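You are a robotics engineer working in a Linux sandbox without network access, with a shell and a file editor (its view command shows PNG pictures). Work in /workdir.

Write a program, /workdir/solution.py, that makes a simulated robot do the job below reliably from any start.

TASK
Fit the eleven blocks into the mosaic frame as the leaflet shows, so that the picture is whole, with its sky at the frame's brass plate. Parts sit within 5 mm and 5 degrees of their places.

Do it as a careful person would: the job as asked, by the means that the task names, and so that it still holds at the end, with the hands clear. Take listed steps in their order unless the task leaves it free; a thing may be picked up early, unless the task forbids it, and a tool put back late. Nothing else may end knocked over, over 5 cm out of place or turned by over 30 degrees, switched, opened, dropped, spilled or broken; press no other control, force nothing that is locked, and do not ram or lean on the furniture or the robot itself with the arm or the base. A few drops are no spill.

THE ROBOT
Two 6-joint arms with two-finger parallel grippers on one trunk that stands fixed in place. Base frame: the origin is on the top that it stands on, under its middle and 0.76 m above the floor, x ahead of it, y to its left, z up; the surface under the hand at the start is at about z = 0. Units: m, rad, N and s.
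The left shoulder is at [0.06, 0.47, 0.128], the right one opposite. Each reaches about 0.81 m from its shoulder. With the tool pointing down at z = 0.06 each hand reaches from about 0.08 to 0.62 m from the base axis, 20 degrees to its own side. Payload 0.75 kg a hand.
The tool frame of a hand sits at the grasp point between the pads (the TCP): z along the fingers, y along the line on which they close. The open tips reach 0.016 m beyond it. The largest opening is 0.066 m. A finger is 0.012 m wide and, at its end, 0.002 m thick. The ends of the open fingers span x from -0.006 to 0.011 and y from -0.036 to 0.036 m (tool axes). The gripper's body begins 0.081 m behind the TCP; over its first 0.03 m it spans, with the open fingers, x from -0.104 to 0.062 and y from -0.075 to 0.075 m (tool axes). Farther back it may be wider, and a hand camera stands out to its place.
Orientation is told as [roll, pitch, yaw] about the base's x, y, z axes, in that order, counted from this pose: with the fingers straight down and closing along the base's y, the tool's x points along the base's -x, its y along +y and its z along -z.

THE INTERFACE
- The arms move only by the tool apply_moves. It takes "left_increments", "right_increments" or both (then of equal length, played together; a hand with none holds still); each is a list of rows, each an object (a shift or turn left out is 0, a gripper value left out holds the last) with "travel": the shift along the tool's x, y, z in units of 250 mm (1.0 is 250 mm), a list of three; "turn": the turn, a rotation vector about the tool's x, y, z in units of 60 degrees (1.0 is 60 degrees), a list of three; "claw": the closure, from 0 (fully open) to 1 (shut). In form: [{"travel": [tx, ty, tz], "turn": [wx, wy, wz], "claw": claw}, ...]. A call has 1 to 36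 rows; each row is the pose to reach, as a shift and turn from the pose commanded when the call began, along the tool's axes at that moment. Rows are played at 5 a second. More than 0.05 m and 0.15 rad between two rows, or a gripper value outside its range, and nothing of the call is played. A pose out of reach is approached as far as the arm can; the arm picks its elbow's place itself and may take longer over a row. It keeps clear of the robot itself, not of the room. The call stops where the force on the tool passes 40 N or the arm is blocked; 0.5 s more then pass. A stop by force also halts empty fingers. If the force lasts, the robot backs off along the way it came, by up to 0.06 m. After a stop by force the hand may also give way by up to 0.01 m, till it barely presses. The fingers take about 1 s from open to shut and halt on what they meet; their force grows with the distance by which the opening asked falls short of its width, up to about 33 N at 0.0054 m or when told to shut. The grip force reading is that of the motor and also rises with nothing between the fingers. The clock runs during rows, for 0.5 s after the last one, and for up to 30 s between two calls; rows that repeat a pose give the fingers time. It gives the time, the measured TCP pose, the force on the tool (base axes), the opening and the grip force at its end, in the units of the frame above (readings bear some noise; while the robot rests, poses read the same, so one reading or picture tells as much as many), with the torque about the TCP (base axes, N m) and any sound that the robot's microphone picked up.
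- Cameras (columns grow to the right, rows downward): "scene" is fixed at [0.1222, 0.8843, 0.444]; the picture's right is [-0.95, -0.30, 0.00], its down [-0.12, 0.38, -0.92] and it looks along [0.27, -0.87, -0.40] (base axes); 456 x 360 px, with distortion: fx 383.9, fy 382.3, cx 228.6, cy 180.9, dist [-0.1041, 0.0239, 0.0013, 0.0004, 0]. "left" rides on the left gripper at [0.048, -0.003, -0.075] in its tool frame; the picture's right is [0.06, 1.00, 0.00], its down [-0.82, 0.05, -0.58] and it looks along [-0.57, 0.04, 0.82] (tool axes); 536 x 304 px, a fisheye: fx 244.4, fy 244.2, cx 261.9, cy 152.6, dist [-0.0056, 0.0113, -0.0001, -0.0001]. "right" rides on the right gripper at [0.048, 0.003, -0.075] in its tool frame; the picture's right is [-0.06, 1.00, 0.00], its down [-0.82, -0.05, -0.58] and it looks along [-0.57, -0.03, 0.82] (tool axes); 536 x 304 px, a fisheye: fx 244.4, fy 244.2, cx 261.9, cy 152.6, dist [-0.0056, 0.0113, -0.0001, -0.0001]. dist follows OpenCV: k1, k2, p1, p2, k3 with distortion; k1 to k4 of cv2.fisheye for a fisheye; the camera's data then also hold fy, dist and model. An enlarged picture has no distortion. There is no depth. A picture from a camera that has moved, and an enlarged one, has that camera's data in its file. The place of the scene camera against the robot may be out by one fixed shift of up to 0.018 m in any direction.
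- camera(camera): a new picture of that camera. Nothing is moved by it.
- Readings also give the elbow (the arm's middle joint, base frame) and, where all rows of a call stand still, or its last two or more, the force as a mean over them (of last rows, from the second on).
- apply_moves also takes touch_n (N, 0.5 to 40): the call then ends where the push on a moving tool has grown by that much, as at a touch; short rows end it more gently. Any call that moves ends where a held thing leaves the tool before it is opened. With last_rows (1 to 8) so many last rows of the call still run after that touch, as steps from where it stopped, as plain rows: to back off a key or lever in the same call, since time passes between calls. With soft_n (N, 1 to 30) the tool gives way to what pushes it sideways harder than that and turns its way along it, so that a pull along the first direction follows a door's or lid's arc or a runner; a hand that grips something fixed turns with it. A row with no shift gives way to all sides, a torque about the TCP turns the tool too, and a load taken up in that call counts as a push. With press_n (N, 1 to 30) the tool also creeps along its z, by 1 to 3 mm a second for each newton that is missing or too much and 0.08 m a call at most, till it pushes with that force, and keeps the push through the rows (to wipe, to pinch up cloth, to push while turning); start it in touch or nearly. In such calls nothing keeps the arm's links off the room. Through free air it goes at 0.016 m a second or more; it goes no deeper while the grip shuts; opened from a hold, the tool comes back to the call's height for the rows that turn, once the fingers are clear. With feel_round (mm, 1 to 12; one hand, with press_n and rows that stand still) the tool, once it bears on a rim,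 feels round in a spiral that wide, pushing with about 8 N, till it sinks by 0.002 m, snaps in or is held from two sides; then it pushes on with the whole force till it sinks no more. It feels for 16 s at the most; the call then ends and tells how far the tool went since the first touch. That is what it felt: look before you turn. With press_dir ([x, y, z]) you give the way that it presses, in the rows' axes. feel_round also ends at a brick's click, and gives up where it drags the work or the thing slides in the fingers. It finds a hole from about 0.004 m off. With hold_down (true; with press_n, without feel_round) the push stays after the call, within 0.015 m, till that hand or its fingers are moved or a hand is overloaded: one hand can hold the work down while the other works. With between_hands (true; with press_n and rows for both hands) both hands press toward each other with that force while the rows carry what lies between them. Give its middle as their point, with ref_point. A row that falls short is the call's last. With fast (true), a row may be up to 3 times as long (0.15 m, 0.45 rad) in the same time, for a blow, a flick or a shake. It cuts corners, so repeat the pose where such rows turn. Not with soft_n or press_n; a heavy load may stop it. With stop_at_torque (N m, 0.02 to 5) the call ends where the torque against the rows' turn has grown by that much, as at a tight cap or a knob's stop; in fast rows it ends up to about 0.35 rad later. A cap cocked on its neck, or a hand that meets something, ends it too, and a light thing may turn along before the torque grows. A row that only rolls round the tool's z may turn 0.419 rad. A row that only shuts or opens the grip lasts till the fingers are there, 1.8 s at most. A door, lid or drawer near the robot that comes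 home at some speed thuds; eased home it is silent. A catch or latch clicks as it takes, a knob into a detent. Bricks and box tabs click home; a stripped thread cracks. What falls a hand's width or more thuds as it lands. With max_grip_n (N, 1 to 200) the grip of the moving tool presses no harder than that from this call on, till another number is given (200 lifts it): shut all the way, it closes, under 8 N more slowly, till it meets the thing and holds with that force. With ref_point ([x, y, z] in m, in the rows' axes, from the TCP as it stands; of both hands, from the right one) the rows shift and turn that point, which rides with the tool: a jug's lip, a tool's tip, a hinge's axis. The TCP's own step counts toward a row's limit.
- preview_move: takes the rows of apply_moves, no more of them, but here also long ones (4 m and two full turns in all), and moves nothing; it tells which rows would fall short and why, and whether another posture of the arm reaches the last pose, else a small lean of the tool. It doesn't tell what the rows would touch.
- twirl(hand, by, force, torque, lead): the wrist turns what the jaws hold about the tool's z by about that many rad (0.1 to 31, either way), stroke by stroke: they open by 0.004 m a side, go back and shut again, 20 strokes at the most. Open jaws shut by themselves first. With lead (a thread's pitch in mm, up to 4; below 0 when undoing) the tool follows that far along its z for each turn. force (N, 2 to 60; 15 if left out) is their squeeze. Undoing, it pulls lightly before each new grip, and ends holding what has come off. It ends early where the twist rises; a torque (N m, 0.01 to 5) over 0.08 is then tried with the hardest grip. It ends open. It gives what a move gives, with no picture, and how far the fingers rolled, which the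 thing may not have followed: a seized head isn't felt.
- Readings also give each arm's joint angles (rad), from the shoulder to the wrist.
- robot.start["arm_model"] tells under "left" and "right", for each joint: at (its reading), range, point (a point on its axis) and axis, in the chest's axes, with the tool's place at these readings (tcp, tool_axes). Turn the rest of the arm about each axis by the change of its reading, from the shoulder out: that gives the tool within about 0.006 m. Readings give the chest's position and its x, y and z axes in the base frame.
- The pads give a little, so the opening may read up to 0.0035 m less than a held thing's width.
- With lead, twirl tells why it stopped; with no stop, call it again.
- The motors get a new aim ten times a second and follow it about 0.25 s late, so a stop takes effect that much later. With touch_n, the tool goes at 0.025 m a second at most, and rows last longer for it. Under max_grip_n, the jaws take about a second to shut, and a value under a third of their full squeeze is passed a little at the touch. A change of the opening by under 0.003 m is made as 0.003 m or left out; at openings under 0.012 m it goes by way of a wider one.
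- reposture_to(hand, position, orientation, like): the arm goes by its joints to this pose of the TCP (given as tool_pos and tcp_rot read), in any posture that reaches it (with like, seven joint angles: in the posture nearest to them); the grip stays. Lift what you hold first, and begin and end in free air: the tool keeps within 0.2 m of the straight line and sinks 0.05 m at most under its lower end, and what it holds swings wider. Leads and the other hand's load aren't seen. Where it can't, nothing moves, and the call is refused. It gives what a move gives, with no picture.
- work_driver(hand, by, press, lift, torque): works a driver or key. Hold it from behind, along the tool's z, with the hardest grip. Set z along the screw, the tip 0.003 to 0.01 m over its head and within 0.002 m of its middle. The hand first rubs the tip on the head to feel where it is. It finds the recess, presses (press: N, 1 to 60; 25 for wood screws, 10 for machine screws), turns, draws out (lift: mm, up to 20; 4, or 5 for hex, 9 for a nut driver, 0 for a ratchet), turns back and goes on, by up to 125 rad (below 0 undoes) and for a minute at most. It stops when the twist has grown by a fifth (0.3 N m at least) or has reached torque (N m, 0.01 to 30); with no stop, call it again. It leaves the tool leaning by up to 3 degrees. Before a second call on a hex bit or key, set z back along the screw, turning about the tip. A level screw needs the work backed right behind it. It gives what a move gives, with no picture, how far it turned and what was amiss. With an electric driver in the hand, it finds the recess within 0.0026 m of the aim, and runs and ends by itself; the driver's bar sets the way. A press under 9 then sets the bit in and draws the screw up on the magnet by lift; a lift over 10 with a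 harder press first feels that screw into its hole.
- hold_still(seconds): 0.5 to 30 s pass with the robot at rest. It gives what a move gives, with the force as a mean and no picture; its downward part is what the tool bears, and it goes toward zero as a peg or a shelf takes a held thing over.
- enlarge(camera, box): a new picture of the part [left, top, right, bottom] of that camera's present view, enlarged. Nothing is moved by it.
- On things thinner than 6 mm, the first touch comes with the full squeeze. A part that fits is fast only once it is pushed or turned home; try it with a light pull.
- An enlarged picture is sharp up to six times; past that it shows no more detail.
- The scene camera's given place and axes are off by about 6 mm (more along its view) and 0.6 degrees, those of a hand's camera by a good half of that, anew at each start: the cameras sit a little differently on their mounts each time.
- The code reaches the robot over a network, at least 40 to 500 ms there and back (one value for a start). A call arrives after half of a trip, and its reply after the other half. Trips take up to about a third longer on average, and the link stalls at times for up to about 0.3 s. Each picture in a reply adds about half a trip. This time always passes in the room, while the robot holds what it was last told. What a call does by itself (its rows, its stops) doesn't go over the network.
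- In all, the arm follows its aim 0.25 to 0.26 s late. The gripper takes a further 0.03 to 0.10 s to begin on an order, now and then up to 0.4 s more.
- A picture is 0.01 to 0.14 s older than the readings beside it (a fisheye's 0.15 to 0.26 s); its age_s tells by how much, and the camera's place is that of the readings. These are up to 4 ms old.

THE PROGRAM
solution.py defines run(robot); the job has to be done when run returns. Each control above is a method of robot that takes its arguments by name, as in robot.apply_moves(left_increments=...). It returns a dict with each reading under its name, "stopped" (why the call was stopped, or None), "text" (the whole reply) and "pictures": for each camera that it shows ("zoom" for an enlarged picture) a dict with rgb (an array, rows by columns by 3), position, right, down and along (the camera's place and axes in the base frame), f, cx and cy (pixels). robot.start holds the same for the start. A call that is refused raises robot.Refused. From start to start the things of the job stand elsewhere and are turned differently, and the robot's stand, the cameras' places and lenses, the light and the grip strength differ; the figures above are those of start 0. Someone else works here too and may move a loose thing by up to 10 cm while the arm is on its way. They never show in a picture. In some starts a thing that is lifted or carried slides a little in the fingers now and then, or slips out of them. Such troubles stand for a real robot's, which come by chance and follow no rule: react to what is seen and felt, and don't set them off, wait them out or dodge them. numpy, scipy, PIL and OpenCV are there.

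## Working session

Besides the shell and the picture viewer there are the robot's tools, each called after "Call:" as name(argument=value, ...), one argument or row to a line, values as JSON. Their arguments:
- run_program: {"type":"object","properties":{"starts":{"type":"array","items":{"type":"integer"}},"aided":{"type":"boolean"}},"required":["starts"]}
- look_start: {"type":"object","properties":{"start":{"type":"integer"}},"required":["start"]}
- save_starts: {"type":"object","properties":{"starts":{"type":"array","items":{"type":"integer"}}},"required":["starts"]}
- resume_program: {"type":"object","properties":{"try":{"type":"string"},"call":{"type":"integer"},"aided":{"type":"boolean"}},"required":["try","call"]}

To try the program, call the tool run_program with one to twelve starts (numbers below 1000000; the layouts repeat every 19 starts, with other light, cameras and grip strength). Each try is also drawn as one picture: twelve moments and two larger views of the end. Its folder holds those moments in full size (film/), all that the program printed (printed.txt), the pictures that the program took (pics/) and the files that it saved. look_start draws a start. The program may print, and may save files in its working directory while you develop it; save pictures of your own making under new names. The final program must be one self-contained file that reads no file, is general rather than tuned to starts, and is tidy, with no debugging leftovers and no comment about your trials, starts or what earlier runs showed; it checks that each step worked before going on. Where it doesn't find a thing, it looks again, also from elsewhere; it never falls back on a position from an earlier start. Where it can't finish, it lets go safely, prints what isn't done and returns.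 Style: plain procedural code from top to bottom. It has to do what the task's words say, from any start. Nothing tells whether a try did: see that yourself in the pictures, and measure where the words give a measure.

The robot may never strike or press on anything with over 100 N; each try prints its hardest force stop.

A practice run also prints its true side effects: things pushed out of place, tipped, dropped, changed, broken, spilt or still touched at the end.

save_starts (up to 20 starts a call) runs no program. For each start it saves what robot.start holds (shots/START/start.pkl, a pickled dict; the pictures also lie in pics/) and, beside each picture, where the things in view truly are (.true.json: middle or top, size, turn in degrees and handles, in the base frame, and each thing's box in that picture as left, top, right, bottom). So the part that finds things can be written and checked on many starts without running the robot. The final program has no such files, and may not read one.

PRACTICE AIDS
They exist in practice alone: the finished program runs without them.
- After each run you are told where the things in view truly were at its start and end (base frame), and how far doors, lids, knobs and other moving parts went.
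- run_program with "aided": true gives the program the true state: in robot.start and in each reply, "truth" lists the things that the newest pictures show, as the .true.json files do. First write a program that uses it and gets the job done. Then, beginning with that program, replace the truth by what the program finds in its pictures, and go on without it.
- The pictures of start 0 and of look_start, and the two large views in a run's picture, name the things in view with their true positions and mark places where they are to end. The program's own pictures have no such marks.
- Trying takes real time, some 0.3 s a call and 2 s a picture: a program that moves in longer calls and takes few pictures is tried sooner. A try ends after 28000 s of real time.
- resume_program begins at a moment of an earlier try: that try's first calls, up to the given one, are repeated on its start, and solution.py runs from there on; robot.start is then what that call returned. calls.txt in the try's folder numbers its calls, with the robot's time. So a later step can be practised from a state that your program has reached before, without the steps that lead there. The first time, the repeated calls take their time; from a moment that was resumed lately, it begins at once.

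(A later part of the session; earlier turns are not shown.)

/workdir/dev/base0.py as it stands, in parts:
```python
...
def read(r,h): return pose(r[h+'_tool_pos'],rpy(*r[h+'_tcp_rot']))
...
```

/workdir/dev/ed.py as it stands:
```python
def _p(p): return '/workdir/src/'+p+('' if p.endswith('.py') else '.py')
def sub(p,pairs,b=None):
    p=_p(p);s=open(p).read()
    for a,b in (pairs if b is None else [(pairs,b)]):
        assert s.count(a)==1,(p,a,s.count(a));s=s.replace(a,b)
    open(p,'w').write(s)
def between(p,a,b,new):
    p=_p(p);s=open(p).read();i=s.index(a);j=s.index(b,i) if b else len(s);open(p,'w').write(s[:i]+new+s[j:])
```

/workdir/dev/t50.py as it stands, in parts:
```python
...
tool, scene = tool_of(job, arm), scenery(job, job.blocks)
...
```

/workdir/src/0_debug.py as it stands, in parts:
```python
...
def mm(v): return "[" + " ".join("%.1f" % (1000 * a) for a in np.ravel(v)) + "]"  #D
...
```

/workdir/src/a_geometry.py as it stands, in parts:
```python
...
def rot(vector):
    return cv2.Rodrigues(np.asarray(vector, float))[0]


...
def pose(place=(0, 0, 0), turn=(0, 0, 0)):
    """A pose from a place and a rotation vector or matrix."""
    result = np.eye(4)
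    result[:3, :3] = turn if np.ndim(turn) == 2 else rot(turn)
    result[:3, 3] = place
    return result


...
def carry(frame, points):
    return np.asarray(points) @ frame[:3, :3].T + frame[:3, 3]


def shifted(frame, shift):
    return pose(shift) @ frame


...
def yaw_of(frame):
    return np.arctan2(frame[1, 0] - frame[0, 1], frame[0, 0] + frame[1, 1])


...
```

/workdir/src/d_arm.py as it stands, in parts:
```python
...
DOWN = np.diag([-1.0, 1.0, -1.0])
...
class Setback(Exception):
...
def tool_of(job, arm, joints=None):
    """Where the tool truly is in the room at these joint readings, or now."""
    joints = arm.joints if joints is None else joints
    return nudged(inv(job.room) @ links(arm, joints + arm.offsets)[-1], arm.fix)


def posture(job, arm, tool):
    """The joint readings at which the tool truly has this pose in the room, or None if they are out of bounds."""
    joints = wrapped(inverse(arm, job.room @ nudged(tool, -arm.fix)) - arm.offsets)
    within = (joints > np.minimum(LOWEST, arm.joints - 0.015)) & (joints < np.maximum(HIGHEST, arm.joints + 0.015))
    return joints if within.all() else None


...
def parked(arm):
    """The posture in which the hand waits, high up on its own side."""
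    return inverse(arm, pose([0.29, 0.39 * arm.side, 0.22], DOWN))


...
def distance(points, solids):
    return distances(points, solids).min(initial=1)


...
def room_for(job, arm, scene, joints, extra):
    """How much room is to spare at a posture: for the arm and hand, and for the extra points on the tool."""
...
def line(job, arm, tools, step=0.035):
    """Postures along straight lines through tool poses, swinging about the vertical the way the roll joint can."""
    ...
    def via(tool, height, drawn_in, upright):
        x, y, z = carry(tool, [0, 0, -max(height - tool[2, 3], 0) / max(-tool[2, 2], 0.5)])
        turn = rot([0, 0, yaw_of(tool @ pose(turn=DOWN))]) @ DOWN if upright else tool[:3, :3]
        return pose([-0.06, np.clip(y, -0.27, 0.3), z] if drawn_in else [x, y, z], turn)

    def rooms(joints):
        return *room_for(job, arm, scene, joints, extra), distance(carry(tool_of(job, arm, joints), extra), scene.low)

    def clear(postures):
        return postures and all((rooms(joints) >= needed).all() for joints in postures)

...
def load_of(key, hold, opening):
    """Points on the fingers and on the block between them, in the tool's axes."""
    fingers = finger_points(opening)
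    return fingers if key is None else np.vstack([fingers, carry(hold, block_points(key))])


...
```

```bash
cd /workdir/dev; cat > e61.py <<'EOF'
from ed import *
between('d_arm','''    def clear(postures):
        return postures and all''','''def load_of(''','''    def ways():
        yield line(job, arm, [start, goal])
        for out, height in product((start, shifted(start, [-0.04, 0, 0.003])), (0.09, 0.115, 0.16)):
            for first, second, upright in np.ndindex(2, 2, 2):
                leaving = [via(out, height, *how) for how in ((0, 0), (first, 0), (first, upright))]
                arriving = [via(goal, height, *how) for how in ((second, upright), (second, 0), (0, 0))]
                way = [start, out, *leaving, *arriving, goal]
                way = [start] + [tool for last, tool in zip(way, way[1:]) if np.abs(tool - last).max() > 1e-6]
                yield line(job, arm, way)
        yield [joints for a, b in ((ends[0], parked(arm)), (parked(arm), ends[1]))
               for joints in np.linspace(a, b, int(np.abs(b - a).max() / 0.06) + 2)[1:]]

    ends = [posture(job, arm, tool) for tool in (start, goal)]
    if ends[0] is None or ends[1] is None:
        return None
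    for spare in (0.012, 0.005):
        needed = np.minimum(np.minimum(*map(rooms, ends)) - 0.002, [spare, 0.012, 0.012])
        for postures in ways():
            if postures and all((rooms(joints) >= needed).all() for joints in postures):
                return postures
    return None


''')
EOF
python3 e61.py; python3 t50.py | tail -20
```

```text
grip [-0.24  0.06 -0.97] [ 0.94 -0.25 -0.25]
plan [-197.5 -133.4 66.7] [-0.11  0.72 -0.69] [1.08 0.11 2.33 1.48 0.46 2.41]
  start [13.9 -2.7] [12.1]
  goal [52.6 36.0]
  route 0 None
  route 0.005 39
  route 0.01 39
  route 0.02 41
real [-199.8 -136.0 67.9] [-0.13  0.71 -0.69] [1.07 0.1  2.33 1.44 0.48 2.44]
  start [13.9 -3.8] [11.9]
  goal [54.5 36.0]
  route 0 None
  route 0.005 39
  route 0.01 39
  route 0.02 41
0.5 [-180.0 -360.0 20.0] -150 0.4 False True 0.5
0.5 [-180.0 -300.0 20.0] 180 0.05 True True 0.7
0.5 [-210.0 -300.0 20.0] -90 0 True True 0.9
0.5 [-210.0 -240.0 20.0] -90 0.02 True False 1.3
0.5 [-210.0 -300.0 20.0] 180 0.05 True True 1.5
```

```bash
cd /workdir/dev; cat > t53.py <<'EOF'
src=open('t50.py').read().split('t0=time.time()')[0]
import io,contextlib
with contextlib.redirect_stdout(io.StringIO()): exec(src)
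start=tool_of(job,arm)
def via(tool, height, drawn_in, upright):
    x, y, z = carry(tool, [0, 0, -max(height - tool[2, 3], 0) / max(-tool[2, 2], 0.5)])
    turn = rot([0, 0, yaw_of(tool @ pose(turn=DOWN))]) @ DOWN if upright else tool[:3, :3]
    return pose([-0.06, np.clip(y, -0.27, 0.3), z] if drawn_in else [x, y, z], turn)
def rooms(joints):
    return *room_for(job, arm, scene, joints, load_), distance(carry(tool_of(job, arm, joints), load_), scene.low)
for dz in (0,0.005):
  s=shifted(start,[0,0,dz]);print('dz',dz,mm(np.array(rooms(posture(job,arm,s)))))
  for out, height in product((s, shifted(s, [-0.04, 0, 0.003])), (0.09, 0.115, 0.16)):
    for first, second, upright in np.ndindex(2, 2, 2):
        leaving = [via(out, height, *how) for how in ((0, 0), (first, 0), (first, upright))]
        arriving = [via(goal, height, *how) for how in ((second, upright), (second, 0), (0, 0))]
        way = [s, out, *leaving, *arriving, goal]
        way = [s] + [tool for last, tool in zip(way, way[1:]) if np.abs(tool - last).max() > 1e-6]
        p=line(job,arm,way)
        if p:
            R=np.array([rooms(j) for j in p]);print(out is s,height,first,second,upright,len(p),mm(R.min(0)),R.argmin(0))
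EOF
python3 t53.py
```

```text
dz 0 [13.9 -3.8 11.9]
True 0.09 0 0 0 37 [13.2 -6.7 26.7] [15  0  0]
True 0.09 0 1 0 41 [-46.2 -6.7 26.6] [17  0 29]
True 0.09 0 1 1 89 [-20.9 -6.7 7.9] [ 8  0 20]
True 0.09 1 0 0 42 [21.9 -6.7 26.4] [0 0 4]
True 0.09 1 1 0 46 [8.3 -6.7 26.4] [28  0  4]
True 0.09 1 1 1 94 [21.9 -6.7 12.6] [ 0  0 41]
True 0.115 0 0 0 39 [4.6 -6.2 28.6] [36  0  0]
True 0.115 0 1 0 43 [-36.1 -6.2 28.6] [22  0  0]
True 0.115 0 1 1 91 [2.3 -6.2 28.6] [9 0 0]
True 0.115 1 0 0 43 [4.6 -6.2 28.6] [40  0  0]
True 0.115 1 1 0 47 [4.6 -6.2 28.6] [44  0  0]
True 0.115 1 1 1 95 [4.6 -6.2 28.6] [92  0  0]
True 0.16 0 0 0 43 [-11.6 -5.7 29.1] [38  0  0]
True 0.16 0 1 1 95 [-11.6 -5.7 29.1] [90  0  0]
True 0.16 1 0 0 46 [-11.6 -5.7 29.1] [41  0  0]
True 0.16 1 1 0 50 [-11.6 -5.7 29.1] [45  0  0]
True 0.16 1 1 1 98 [-11.6 -5.7 29.1] [93  0  0]
False 0.09 0 0 0 39 [16.0 8.8 8.8] [0 0 0]
False 0.09 0 1 0 43 [-30.5 8.8 8.8] [24  0  0]
False 0.09 0 1 1 91 [-1.2 7.9 7.9] [10 21 21]
False 0.09 1 0 0 42 [16.0 8.8 8.8] [0 0 0]
False 0.09 1 1 0 46 [8.3 8.8 8.8] [28  0  0]
False 0.09 1 1 1 94 [16.0 8.8 8.8] [0 0 0]
False 0.115 0 0 0 41 [4.6 8.8 8.8] [38  0  0]
False 0.115 0 1 0 45 [-21.6 8.8 8.8] [25  0  0]
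False 0.115 0 1 1 93 [4.6 8.8 8.8] [90  0  0]
False 0.115 1 0 0 44 [4.6 8.8 8.8] [41  0  0]
False 0.115 1 1 0 48 [4.6 8.8 8.8] [45  0  0]
False 0.115 1 1 1 96 [4.6 8.8 8.8] [93  0  0]
False 0.16 0 0 0 45 [-11.6 8.8 8.8] [40  0  0]
False 0.16 0 1 0 49 [-11.6 8.8 8.8] [44  0  0]
False 0.16 0 1 1 97 [-11.6 8.8 8.8] [92  0  0]
False 0.16 1 0 0 47 [-11.6 8.8 8.8] [42  0  0]
False 0.16 1 1 0 51 [-11.6 8.8 8.8] [46  0  0]
False 0.16 1 1 1 99 [-11.6 8.8 8.8] [94  0  0]
dz 0.005 [13.9 -3.8 15.5]
True 0.09 0 0 0 37 [10.5 -6.5 29.2] [15  0  0]
True 0.09 0 1 0 41 [-48.6 -6.5 26.6] [17  0 29]
True 0.09 0 1 1 89 [-25.5 -6.5 7.9] [ 8  0 20]
True 0.09 1 0 0 42 [20.5 -6.5 26.3] [0 0 4]
True 0.09 1 1 0 46 [8.3 -6.5 26.3] [28  0  4]
True 0.09 1 1 1 94 [20.5 -6.5 12.6] [ 0  0 41]
True 0.115 0 0 0 39 [4.6 -8.0 31.9] [36  1  0]
True 0.115 0 1 0 43 [-38.0 -8.0 31.9] [22  1  0]
True 0.115 0 1 1 91 [-2.3 -8.0 31.9] [9 1 0]
True 0.115 1 0 0 43 [4.6 -8.0 31.9] [40  1  0]
True 0.115 1 1 0 47 [4.6 -8.0 31.9] [44  1  0]
True 0.115 1 1 1 95 [4.6 -8.0 31.9] [92  1  0]
True 0.16 0 0 0 43 [-11.6 -6.6 33.1] [38  0  0]
True 0.16 0 1 1 95 [-11.6 -6.6 33.1] [90  0  0]
True 0.16 1 0 0 46 [-11.6 -6.6 33.1] [41  0  0]
True 0.16 1 1 0 50 [-11.6 -6.6 33.1] [45  0  0]
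True 0.16 1 1 1 98 [-11.6 -6.6 33.1] [93  0  0]
False 0.09 0 0 0 39 [16.0 5.5 13.8] [0 0 0]
False 0.09 0 1 0 43 [-32.3 5.5 13.8] [24  0  0]
False 0.09 0 1 1 91 [-3.0 5.5 7.9] [10  0 21]
False 0.09 1 0 0 43 [16.0 5.5 13.8] [0 0 0]
False 0.09 1 1 0 47 [8.3 5.5 13.8] [29  0  0]
False 0.09 1 1 1 95 [16.0 5.5 12.6] [ 0  0 42]
False 0.115 0 0 0 41 [4.6 5.5 13.8] [38  0  0]
False 0.115 0 1 0 45 [-23.4 5.5 13.8] [25  0  0]
False 0.115 0 1 1 93 [4.6 5.5 13.8] [90  0  0]
False 0.115 1 0 0 44 [4.6 5.5 13.8] [41  0  0]
False 0.115 1 1 0 48 [4.6 5.5 13.8] [45  0  0]
False 0.115 1 1 1 96 [4.6 5.5 13.8] [93  0  0]
False 0.16 0 0 0 45 [-11.6 5.5 13.8] [40  0  0]
False 0.16 0 1 0 49 [-11.6 5.5 13.8] [44  0  0]
False 0.16 0 1 1 97 [-11.6 5.5 13.8] [92  0  0]
False 0.16 1 0 0 47 [-11.6 5.5 13.8] [42  0  0]
False 0.16 1 1 0 51 [-11.6 5.5 13.8] [46  0  0]
False 0.16 1 1 1 99 [-11.6 5.5 13.8] [94  0  0]
```

```bash
cd /workdir/dev; cat > e62.py <<'EOF'
from ed import *
between('d_arm','''    def ways():
''','''def load_of(''','''    def clear(postures):
        return postures and all((rooms(joints) >= needed).all() for joints in postures)

    ends = [posture(job, arm, tool) for tool in (start, goal)]
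    if ends[0] is None or ends[1] is None:
        return None
    needed = np.minimum(np.minimum(*map(rooms, ends)) - 0.002, 0.012)
    ways = [[start, goal]]
    for shift, height in product(([0, 0, 0], [-0.04, 0, 0.003], [-0.04, 0, 0.012]), (0.09, 0.115, 0.16)):
        out = shifted(start, shift)
        for first, second, upright in np.ndindex(2, 2, 2):
            leaving = [via(out, height, *how) for how in ((0, 0), (first, 0), (first, upright))]
            arriving = [via(goal, height, *how) for how in ((second, upright), (second, 0), (0, 0))]
            ways.append([start, out, *leaving, *arriving, goal])
    for way in ways:
        way = [way[0]] + [tool for last, tool in zip(way, way[1:]) if np.abs(tool - last).max() > 1e-6]
        postures = line(job, arm, way if len(way) > 1 else way * 2)
        if clear(postures):
            return postures
    postures = [joints for a, b in ((ends[0], parked(arm)), (parked(arm), ends[1]))
                for joints in np.linspace(a, b, int(np.abs(b - a).max() / 0.06) + 2)[1:]]
    return postures if clear(postures) else None


''')
EOF
python3 e62.py; python3 t50.py | tail -20; cat t48.py
```

```text
[1.6 -0.0 0.7 3.1 4.7 0.6]
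grip [-0.24  0.06 -0.97] [ 0.94 -0.25 -0.25]
plan [-197.5 -133.4 66.7] [-0.11  0.72 -0.69] [1.08 0.11 2.33 1.48 0.46 2.41]
  start [13.9 -2.7] [12.1]
  goal [52.6 36.0]
  route 0 39
  route 0.005 39
  route 0.01 39
  route 0.02 41
real [-199.8 -136.0 67.9] [-0.13  0.71 -0.69] [1.07 0.1  2.33 1.44 0.48 2.44]
  start [13.9 -3.8] [11.9]
  goal [54.5 36.0]
  route 0 39
  route 0.005 39
  route 0.01 39
  route 0.02 41
0.5 [-180.0 -360.0 20.0] -150 0.4 False True 0.6
0.5 [-180.0 -300.0 20.0] 180 0.05 True True 0.8
0.5 [-210.0 -300.0 20.0] -90 0 True True 1.0
0.5 [-210.0 -240.0 20.0] -90 0.02 True True 1.3
from lib import *
def best(job,key):
    place=job.blocks[key];scene=scenery(job,{key:place})
    return min(pick_cost(job, arm, scene, place @ grip.tool, grip) for grip in side_grips(key) for arm in job.arms)
for d in sorted(glob.glob('../runs/046_*')+glob.glob('../runs/038_*')+glob.glob('../runs/045_*')):
    d=os.path.basename(d);L=load(d)
    c=next((e['call'] for e in L if e['tag']=='view' and len(e['blocks'])+len(e['found'])>=11),None)
    if c is None: continue
    job=job_at(d,c)
    print(d,int(d.split('start')[1])%19,' '.join('%s %.2f'%(k,b) for k in job.blocks for b in [best(job,k)] if b>.3))
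```

```bash
cd /workdir/dev; sed -i "s#glob.glob('../runs/046_\*')+glob.glob('../runs/038_\*')+glob.glob('../runs/045_\*')#glob.glob('../runs/04[67]_*')#" t48.py; time python3 t48.py
```

```text
046_start380 0 
046_start381 1 m inf
046_start382 2 
046_start383 3 P 0.64
046_start384 4 
046_start385 5 
046_start386 6 
046_start387 7 m inf
046_start388 8 
046_start389 9 
046_start390 10 
046_start391 11 
047_start387 7 m inf T 0.48
047_start392 12 m 0.33
047_start393 13 m inf L 0.35
047_start394 14 m inf
047_start395 15 h inf
047_start396 16 
047_start397 17 
047_start398 18 
047_start400 1 m inf
047_start402 3 P 0.77
047_start406 7 m inf L 0.31
047_start425 7 m inf
real	2m10.863s
user	2m5.364s
sys	0m2.146s
```

```bash
cd /workdir; cat src/a_geometry.py src/b_models.py; cat build.sh
```

```text
"""Fit the eleven blocks of the mosaic into its frame.

Poses are 4 x 4 matrices in metres. The room's axes lie on the table under the
frame's middle, x away from the robot and z up. The mosaic's axes have the same
origin, x to the picture's right (east) and y toward its sky (north). A block's
axes are the mosaic's, moved to the middle of the block's top face.
"""
from collections import Counter
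from itertools import product
from types import SimpleNamespace

import cv2
import numpy as np
from scipy.optimize import minimize
from scipy.spatial.transform import Rotation

# ---------------------------------------------------------------- the mosaic

TILING = np.array([list(row) for row in (
    "SShmckk",
    "SShmcck",
    "TNNmPPk",
    "TTNZPPB",
    "TNNZZPB",
    "LLLLZBB")])
# In the order of the leaflet's steps.
NAMES = {"S": "square", "h": "short", "m": "middling", "c": "corner", "T": "tee", "k": "hook",
         "P": "thick", "N": "notched", "Z": "zigzag", "L": "long", "B": "boot"}
MM = 0.001
CELL = 28 * MM
INSET = 0.5 * MM
THICK = 20 * MM
BOARD_Z = 9 * MM
FLOOR_Z = 21 * MM
RIM_Z = 30.6 * MM
SEAT_Z = FLOOR_Z + THICK


def rot(vector):
    return cv2.Rodrigues(np.asarray(vector, float))[0]


def rotvec(matrix):
    return Rotation.from_matrix(matrix[:3, :3]).as_rotvec()


def pose(place=(0, 0, 0), turn=(0, 0, 0)):
    """A pose from a place and a rotation vector or matrix."""
    result = np.eye(4)
    result[:3, :3] = turn if np.ndim(turn) == 2 else rot(turn)
    result[:3, 3] = place
    return result


def inv(frame):
    return pose(-frame[:3, :3].T @ frame[:3, 3], frame[:3, :3].T)


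def carry(frame, points):
    return np.asarray(points) @ frame[:3, :3].T + frame[:3, 3]


def shifted(frame, shift):
    return pose(shift) @ frame


def nudged(frame, step):
    """The pose after a shift and a turn about its own origin, both along the outer axes."""
    return pose(frame[:3, 3] + step[:3], rot(step[3:]) @ frame[:3, :3])


def gap(start, end):
    """The step that nudges one pose onto another."""
    return np.r_[end[:3, 3] - start[:3, 3], rotvec(end[:3, :3] @ start[:3, :3].T)]


def yaw_of(frame):
    return np.arctan2(frame[1, 0] - frame[0, 1], frame[0, 0] + frame[1, 1])


def tilt_of(frame):
    return np.arccos(np.clip(frame[2, 2], -1, 1))


def levelled(frame, z=None):
    return pose([*frame[:2, 3], frame[2, 3] if z is None else z], [0, 0, yaw_of(frame)])


def at_height(points, z):
    return np.c_[points, np.full(len(points), z)]


def home(key):
    """The block's place in the mosaic's axes."""
    rows, columns = np.nonzero(TILING == key)
    return pose([((columns.min() + columns.max()) / 2 - 3) * CELL,
                 (2.5 - (rows.min() + rows.max()) / 2) * CELL, SEAT_Z])


def cells(key):
    """The middles of the block's cells in its own axes."""
    rows, columns = np.nonzero(TILING == key)
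    return np.c_[columns - 3, 2.5 - rows] * CELL - home(key)[:2, 3]


def outline(key, inset=INSET):
    """The block's corners, anticlockwise, in its own axes."""
    filled, following = np.pad(TILING == key, 1), {}
    for r, c in zip(*np.nonzero(filled)):
        for beside, start, end in (((r - 1, c), (c, r - 1), (c - 1, r - 1)), ((r + 1, c), (c - 1, r), (c, r)),
                                   ((r, c - 1), (c - 1, r - 1), (c - 1, r)), ((r, c + 1), (c, r), (c, r - 1))):
            if not filled[beside]:
                following[start] = end
    path = [min(following)]
    while following[path[-1]] != path[0]:
        path.append(following[path[-1]])
    path = (np.array(path) - [3.5, 3]) * [1, -1]
    before, after = path - np.roll(path, 1, 0), np.roll(path, -1, 0) - path
    inward = (before + after)[:, ::-1] * [-1, 1]
    return (path * CELL + inset * inward - home(key)[:2, 3])[(before * after).sum(1) == 0]


def walk(polygon, step):
    """Evenly spaced points round a polygon, and its direction at each."""
    sides = np.roll(polygon, -1, 0) - polygon
    lengths = np.linalg.norm(sides, axis=1)
    ends = np.r_[0, np.cumsum(lengths)]
    along = np.arange(step / 2, ends[-1], step)
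    side = np.searchsorted(ends, along) - 1
    ways = sides[side] / lengths[side, None]
    return polygon[side] + ways * (along - ends[side])[:, None], ways


def middle_spots(key):
    """The middles of the block's cells and the spots halfway between them, the nearest to its middle first."""
    spots = np.array([(a + b) / 2 for i, a in enumerate(cells(key)) for b in cells(key)[i:]
                      if np.linalg.norm(a - b) < 1.1 * CELL])
    return spots[np.argsort(np.linalg.norm(spots - cells(key).mean(0), axis=1))]


def tipped(way, angle):
    """The turn that dips a level direction, given as x and y, by this angle."""
    return rot(angle * np.array([-way[1], way[0], 0]) / np.hypot(*way[:2]))


def standing_sides(key):
    """The outward directions, as x and y, of the sides on which the block can stand."""
    hull = outline(key)[cv2.convexHull(np.float32(outline(key) / MM), returnPoints=False)[:, 0]]
    sides = np.roll(hull, -1, 0) - hull
    feet = ((cells(key).mean(0) - hull) * sides).sum(1) / (sides ** 2).sum(1)
    return [np.array([y, -x]) / np.hypot(x, y) for x, y in sides[abs(feet - 0.5) < 0.55]]


def attitudes(key):
    """The turns after which the block can rest on the table with its print aside or down."""
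    return [tipped(way, np.pi / 2) for way in standing_sides(key)] + [tipped([1, 0], np.pi)]


def rectangle(x0, x1, y0, y1):
    return np.array([[x0, y0], [x1, y0], [x1, y1], [x0, y1]], float)


# ---------------------------------------------------------------- what things look like

WOOD, SIDE, CLOTH = (205, 165, 110), (110, 82, 48), (150, 172, 160)
FLOOR, RIM, WALL, BRASS = (195, 155, 100), (105, 68, 50), (70, 42, 22), (160, 120, 30)
PRINT, BORDER, FOOT, PLATE = range(4)
RASTER = 6  # pixels per millimetre


def disc(x, y, radius):
    angles = np.linspace(0, 2 * np.pi, 72, endpoint=False)
    return np.c_[x + radius * np.cos(angles), y + radius * np.sin(angles)]


def strip(x0, y0, x1, y1, half, pointed=False):
    """A bar between two points, or a leaf if it is pointed."""
    t = np.linspace(0, 1, 21)[:, None]
    way = np.array([x1 - x0, y1 - y0])
    side = half * np.array([way[1], -way[0]]) / np.hypot(*way)
    if pointed:
        side = side * np.sin(np.pi * (0.0001 + 0.9998 * t) ** 0.84)
    spine = [x0, y0] + t * way
    return np.vstack([spine + side, (spine - side)[::-1]])


def hill(level, swell, crest, period):
    x = np.linspace(0, 196, 99)
    return np.vstack([np.c_[x, level - swell * np.cos(2 * np.pi * (x - crest) / period)], [[196, 168], [0, 168]]])


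def flower(x, y, spread, petal, eye, count, colour, eye_colour):
    petals = [(disc(x + spread * np.sin(a), y - spread * np.cos(a), petal), colour)
              for a in np.arange(count) * 2 * np.pi / count]
    return petals + [(disc(x, y, spread), colour), (disc(x, y, eye), eye_colour)]


def picture_shapes():
    """The leaflet's picture as coloured polygons, in millimetres from its top left corner."""
    yellow, orange, white, pink, dark = (240, 205, 50), (230, 145, 25), (238, 235, 225), (225, 110, 160), (35, 90, 42)
    shapes = [(hill(117.6, 0, 0, 1), (180, 205, 228)), (hill(120.96, 5.87, 97.9, 151.1), (140, 180, 85)),
              (hill(144.43, 4.21, 27.7, 108.6), (75, 145, 65))]
    shapes += [(strip(29.38, 38.57, 29.38 + 31.72 * np.cos(a), 38.57 + 31.72 * np.sin(a), 3.09, True), yellow)
               for a in np.arange(12) * np.pi / 6] + [(disc(29.38, 38.57, 14.74), orange)]
    branch = (84.3, 17.45, 121.41, 26.86, 160.55, 28.54, 196, 16.94)
    shapes += [(strip(*branch[i:i + 4], 1.2), (105, 70, 40)) for i in (0, 2, 4)]
    shapes += [(strip(*leaf, 5.57, True), (45, 120, 50)) for leaf in (
        (86.02, 17.69, 60.91, 15.43), (107.71, 23.61, 89.69, 41.5), (123.63, 26.87, 114.58, 2.74),
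        (156.84, 28.45, 143.97, 6.48), (176.41, 23.65, 182.94, 48.14))]
    for i, (x, y) in enumerate((
            (151.81, 50.21), (160.43, 39.39), (142.22, 43.35), (164.59, 52.47), (170.02, 69.84), (145.03, 68.22),
            (136.58, 59.26), (154.8, 62.22), (131.1, 71.28), (158.67, 73.42), (146.29, 81.18))):
        shapes += [(disc(x, y, 6.5), (140, 25, 45) if i in (0, 1, 10) else (205, 30, 35)),
                   (disc(x - 2.13, y - 2.17, 1.47), (240, 160, 145))]
    shapes += [(strip(70.54, 92, 74.53, 126.18, 1.5), dark), (strip(74.53, 126.18, 68.59, 168, 1.5), dark),
               (strip(71.37, 151.04, 37.51, 131.56, 8.6, True), dark),
               (strip(72.7, 142.71, 108.11, 126.34, 8.6, True), dark)]
    shapes += flower(70.56, 89.03, 18.26, 11.76, 8.94, 5, (45, 70, 165), yellow)
    shapes += flower(19.62, 117.73, 7.36, 4.73, 3.64, 5, pink, white)
    shapes += flower(174.45, 127.71, 7.36, 4.73, 3.64, 5, pink, white)
    shapes += flower(133.19, 141.11, 8.52, 5.58, 4.14, 6, white, orange)
    return shapes + [(rectangle(*band), (150, 35, 45)) for band in (
        (-5, 5.75, -5, 175), (190.4, 200, -5, 175), (-5, 200, -5, 5.75), (-5, 200, 162.35, 175))]


def paint(shapes):
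    v = np.arange(168 * RASTER) / RASTER
    sky = np.stack([np.interp(v, [0, 60, 118], c) for c in ((110, 180, 220), (160, 200, 222), (210, 220, 210))], -1)
    image = np.repeat(sky[:, None], 196 * RASTER, 1).astype(np.uint8)
    for polygon, colour in shapes:
        cv2.fillPoly(image, [np.int32(polygon * RASTER * 16)], colour, cv2.LINE_8, 4)
    return image.astype(np.float32)


def printed(image, points):
    """The picture's colour at points in the mosaic's axes."""
    u, v = points[..., 0] / MM + 98, 84 - points[..., 1] / MM
    return image[np.clip(v * RASTER + 0.5, 0, image.shape[0] - 1).astype(int),
                 np.clip(u * RASTER + 0.5, 0, image.shape[1] - 1).astype(int)]


def edges(points, ways, left, right, group, facing=(-99, 99), grain=(0, 1)):
    """Edge points, one to a row, with the step of colour from their left to their right.

    An edge counts only while the wall on its right faces the camera by the given
    slopes, and while the search compares colours the given distances apart.
    """
    left, right = np.asarray(left, float), np.asarray(right, float)
    step = (right - left) / ((right + left) / 2 + 40)
    step = step / (np.linalg.norm(step, axis=-1, keepdims=True) + 1e-9)
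    columns = (points, ways, step, [group], facing, grain)
    return np.hstack([np.broadcast_to(c, (len(points), np.shape(c)[-1])) for c in columns])


def ring(polygon, z, step, *args, **kwargs):
    points, ways = walk(polygon, step)
    return edges(at_height(points, z), at_height(ways, 0), *args, **kwargs)


def block_edges(image, shapes):
    """For each block, the edges of its print, of its top's border and of its foot."""
    points, ways = (np.vstack(part) for part in zip(*(walk(polygon, 1.0) for polygon, _ in shapes)))
    points, ways = (points - [98, 84]) * [MM, -MM], ways * [1, -1]
    right = ways[:, ::-1] * [MM, -MM]
    inner, outer = printed(image, points - 0.35 * right), printed(image, points + 0.35 * right)
    clean = np.abs(inner - outer).sum(1) > 60
    for along in (-0.5 * MM, 0, 0.5 * MM):
        clean &= np.abs(printed(image, points - right + along * ways) - inner).sum(1) < 15
        clean &= np.abs(printed(image, points + right + along * ways) - outer).sum(1) < 15
    models = {}
    for key in NAMES:
        middle, body = home(key)[:2, 3], np.float32(outline(key, 2 * MM) / MM)
        own = [i for i in np.nonzero(clean)[0]
               if cv2.pointPolygonTest(body, tuple((points[i] - middle) / MM), False) > 0]
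        parts = [edges(at_height(points[own] - middle, 0), at_height(ways[own], 0), inner[own], outer[own], PRINT)]
        fine = 0.9 * MM
        for inset, beyond, facing, grain in ((1.07, WOOD, (-99, 99), (0, fine)), (0.8, SIDE, (0.1, 99), (fine, 1)),
                                             (0.7, CLOTH, (-99, 0.1), (fine, 1))):
            border, border_ways = walk(outline(key, inset * MM), MM)
            within = printed(image, border + middle + border_ways[:, ::-1] * [-MM, MM])
            parts.append(edges(at_height(border, 0), at_height(border_ways, 0), within, beyond, BORDER, facing, grain))
        models[key] = np.vstack(parts + [ring(outline(key), -THICK, 2 * MM, SIDE, CLOTH, FOOT, (0.15, 99))])
    return models


def wires(key):
    """Points along all the edges of the block's body, and their directions."""
    points, ways = walk(outline(key), 1.5 * MM)
    uprights = np.vstack([at_height(outline(key), -z) for z in np.arange(MM, THICK, 1.5 * MM)])
    return (np.vstack([at_height(points, 0), at_height(points, -THICK), uprights]),
            np.vstack([at_height(ways, 0)] * 2 + [[0, 0, 1]] * len(uprights)))


def cast(key, eye, points):
    """Where the rays from the eye to the points enter the block, as parts of their lengths, and the normals there.

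    All is in the block's axes. The part is infinite for a ray that misses.
    """
    rays, half = points - eye + 1e-12, np.array([CELL / 2 - INSET, CELL / 2 - INSET, THICK / 2])
    middles, spread = (at_height(SPOTS[key], -THICK / 2)[:, None] - eye) / rays, half / np.abs(rays)
    first = (middles - spread).max(2)
    first[first > (middles + spread).min(2)] = np.inf
    faces = (middles[first.argmin(0), np.arange(len(rays))] - spread).argmax(1)
    return first.min(0), -np.sign(rays) * np.eye(3)[faces]


def looks(key, place, eye, points, beyond=CLOTH):
    """The colours that the eye sees toward the points, on the block or beyond it, and which are on it."""
    eye, points = carry(inv(place), eye), carry(inv(place), points)
    parts, normals = cast(key, eye, points)
    met = parts < np.inf
    spots = eye + np.where(met, parts, 1)[:, None] * (points - eye)
    colours = np.where(normals[:, 2:] > 0, printed(PICTURE, spots[:, :2] + home(key)[:2, 3]), WOOD)
    light = 0.62 + (0.36 * normals + 3 * spots) @ place[2, :3]
    return np.where(met[:, None], colours * light[:, None], beyond), met


def frame_edges():
    """The frame's edges in the mosaic's axes."""
    def box(x, y):
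        return rectangle(-x, x, -y, y) * MM
    outside, step = (170, 165, 130), 2 * MM
    parts = [ring(box(112.5, 98.4), RIM_Z, step, RIM, outside, BORDER, (-99, -0.02)),
             ring(box(112.5, 98.5), RIM_Z, step, RIM, WALL, BORDER, (0.1, 99), (0, 2 * MM)),
             ring(box(98.3, 84.5), RIM_Z, step, FLOOR, RIM, BORDER, (0.03, 99)),
             ring(box(98.75, 84.75), RIM_Z, step, WALL, RIM, BORDER, (-99, -0.1), (0, 2 * MM)),
             ring(box(98.1, 84.05), RIM_Z - 9 * MM, step, FLOOR, WALL, FOOT, (-99, -0.1)),
             ring(box(112.5, 98.4), RIM_Z - 17 * MM, step, WALL, outside, FOOT, (0.1, 99), (2 * MM, 1))]
    return np.vstack(parts + [ring(rectangle(x, x + 40.9, 87.8, 96) * MM, RIM_Z + 0.5 * MM, step, BRASS, RIM, PLATE)
                              for x in (-50, 9.1)])


def finger_edges(width):
    """The fingers' outline in the tool's axes."""
    parts = []
    for side in (1, -1):
        for start, end in (((7.6, -0.1, 16.4), (-0.3, -0.1, 16.5)), ((-2, 0.1, 14.5), (-10.25, 2.4, -8.5)),
                           ((13.64, 12.84, -8.6), (8.84, 2.28, 15.4))):
            points = (np.linspace(start, end, 24) * MM + [0, width / 2, 0]) * [1, side, 1]
            way = (points[-1] - points[0]) * side
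            parts.append(edges(points, way / np.linalg.norm(way), (40, 40, 40), (170, 150, 120), BORDER))
    return np.vstack(parts)


def finger_hulls(width):
    """Points round each finger in the tool's axes."""
    levels = ((16.5, (-1.3, 8.7), (0, 2)), (-30, (-18, 19), (3, 22)), (-50, (-24, 27), (4, 28)), (-68, (-26, 20), (6, 40)))
    corners = np.array([(x, y, z) for z, xs, ys in levels for x in xs for y in ys]) * MM
    return [(corners + [0, width / 2, 0]) * [1, side, 1] for side in (1, -1)]


SHAPES = picture_shapes()
PICTURE = paint(SHAPES)
EDGES = dict(block_edges(PICTURE, SHAPES), frame=frame_edges())
CELLS = {key: cells(key) for key in NAMES}
SPOTS = {key: middle_spots(key) for key in NAMES}


#!/bin/bash
# build.sh [final]: joins src/ into solution.py
cd /workdir
python - "$1" <<'PY'
import glob,sys,re
final=sys.argv[1]=='final'
parts=[open(f).read().rstrip('\n') for f in sorted(glob.glob('src/[a-z]_*.py'))]
text='\n\n\n'.join(parts)+'\n'
if final:
    text=''.join(l for l in text.splitlines(True) if not l.rstrip().endswith('#D'))
else:
    text+='\n\n'+open('src/0_debug.py').read()
open('solution.py','w').write(text)
compile(text,'solution.py','exec');print(len(text.splitlines()),'lines')
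PY
```

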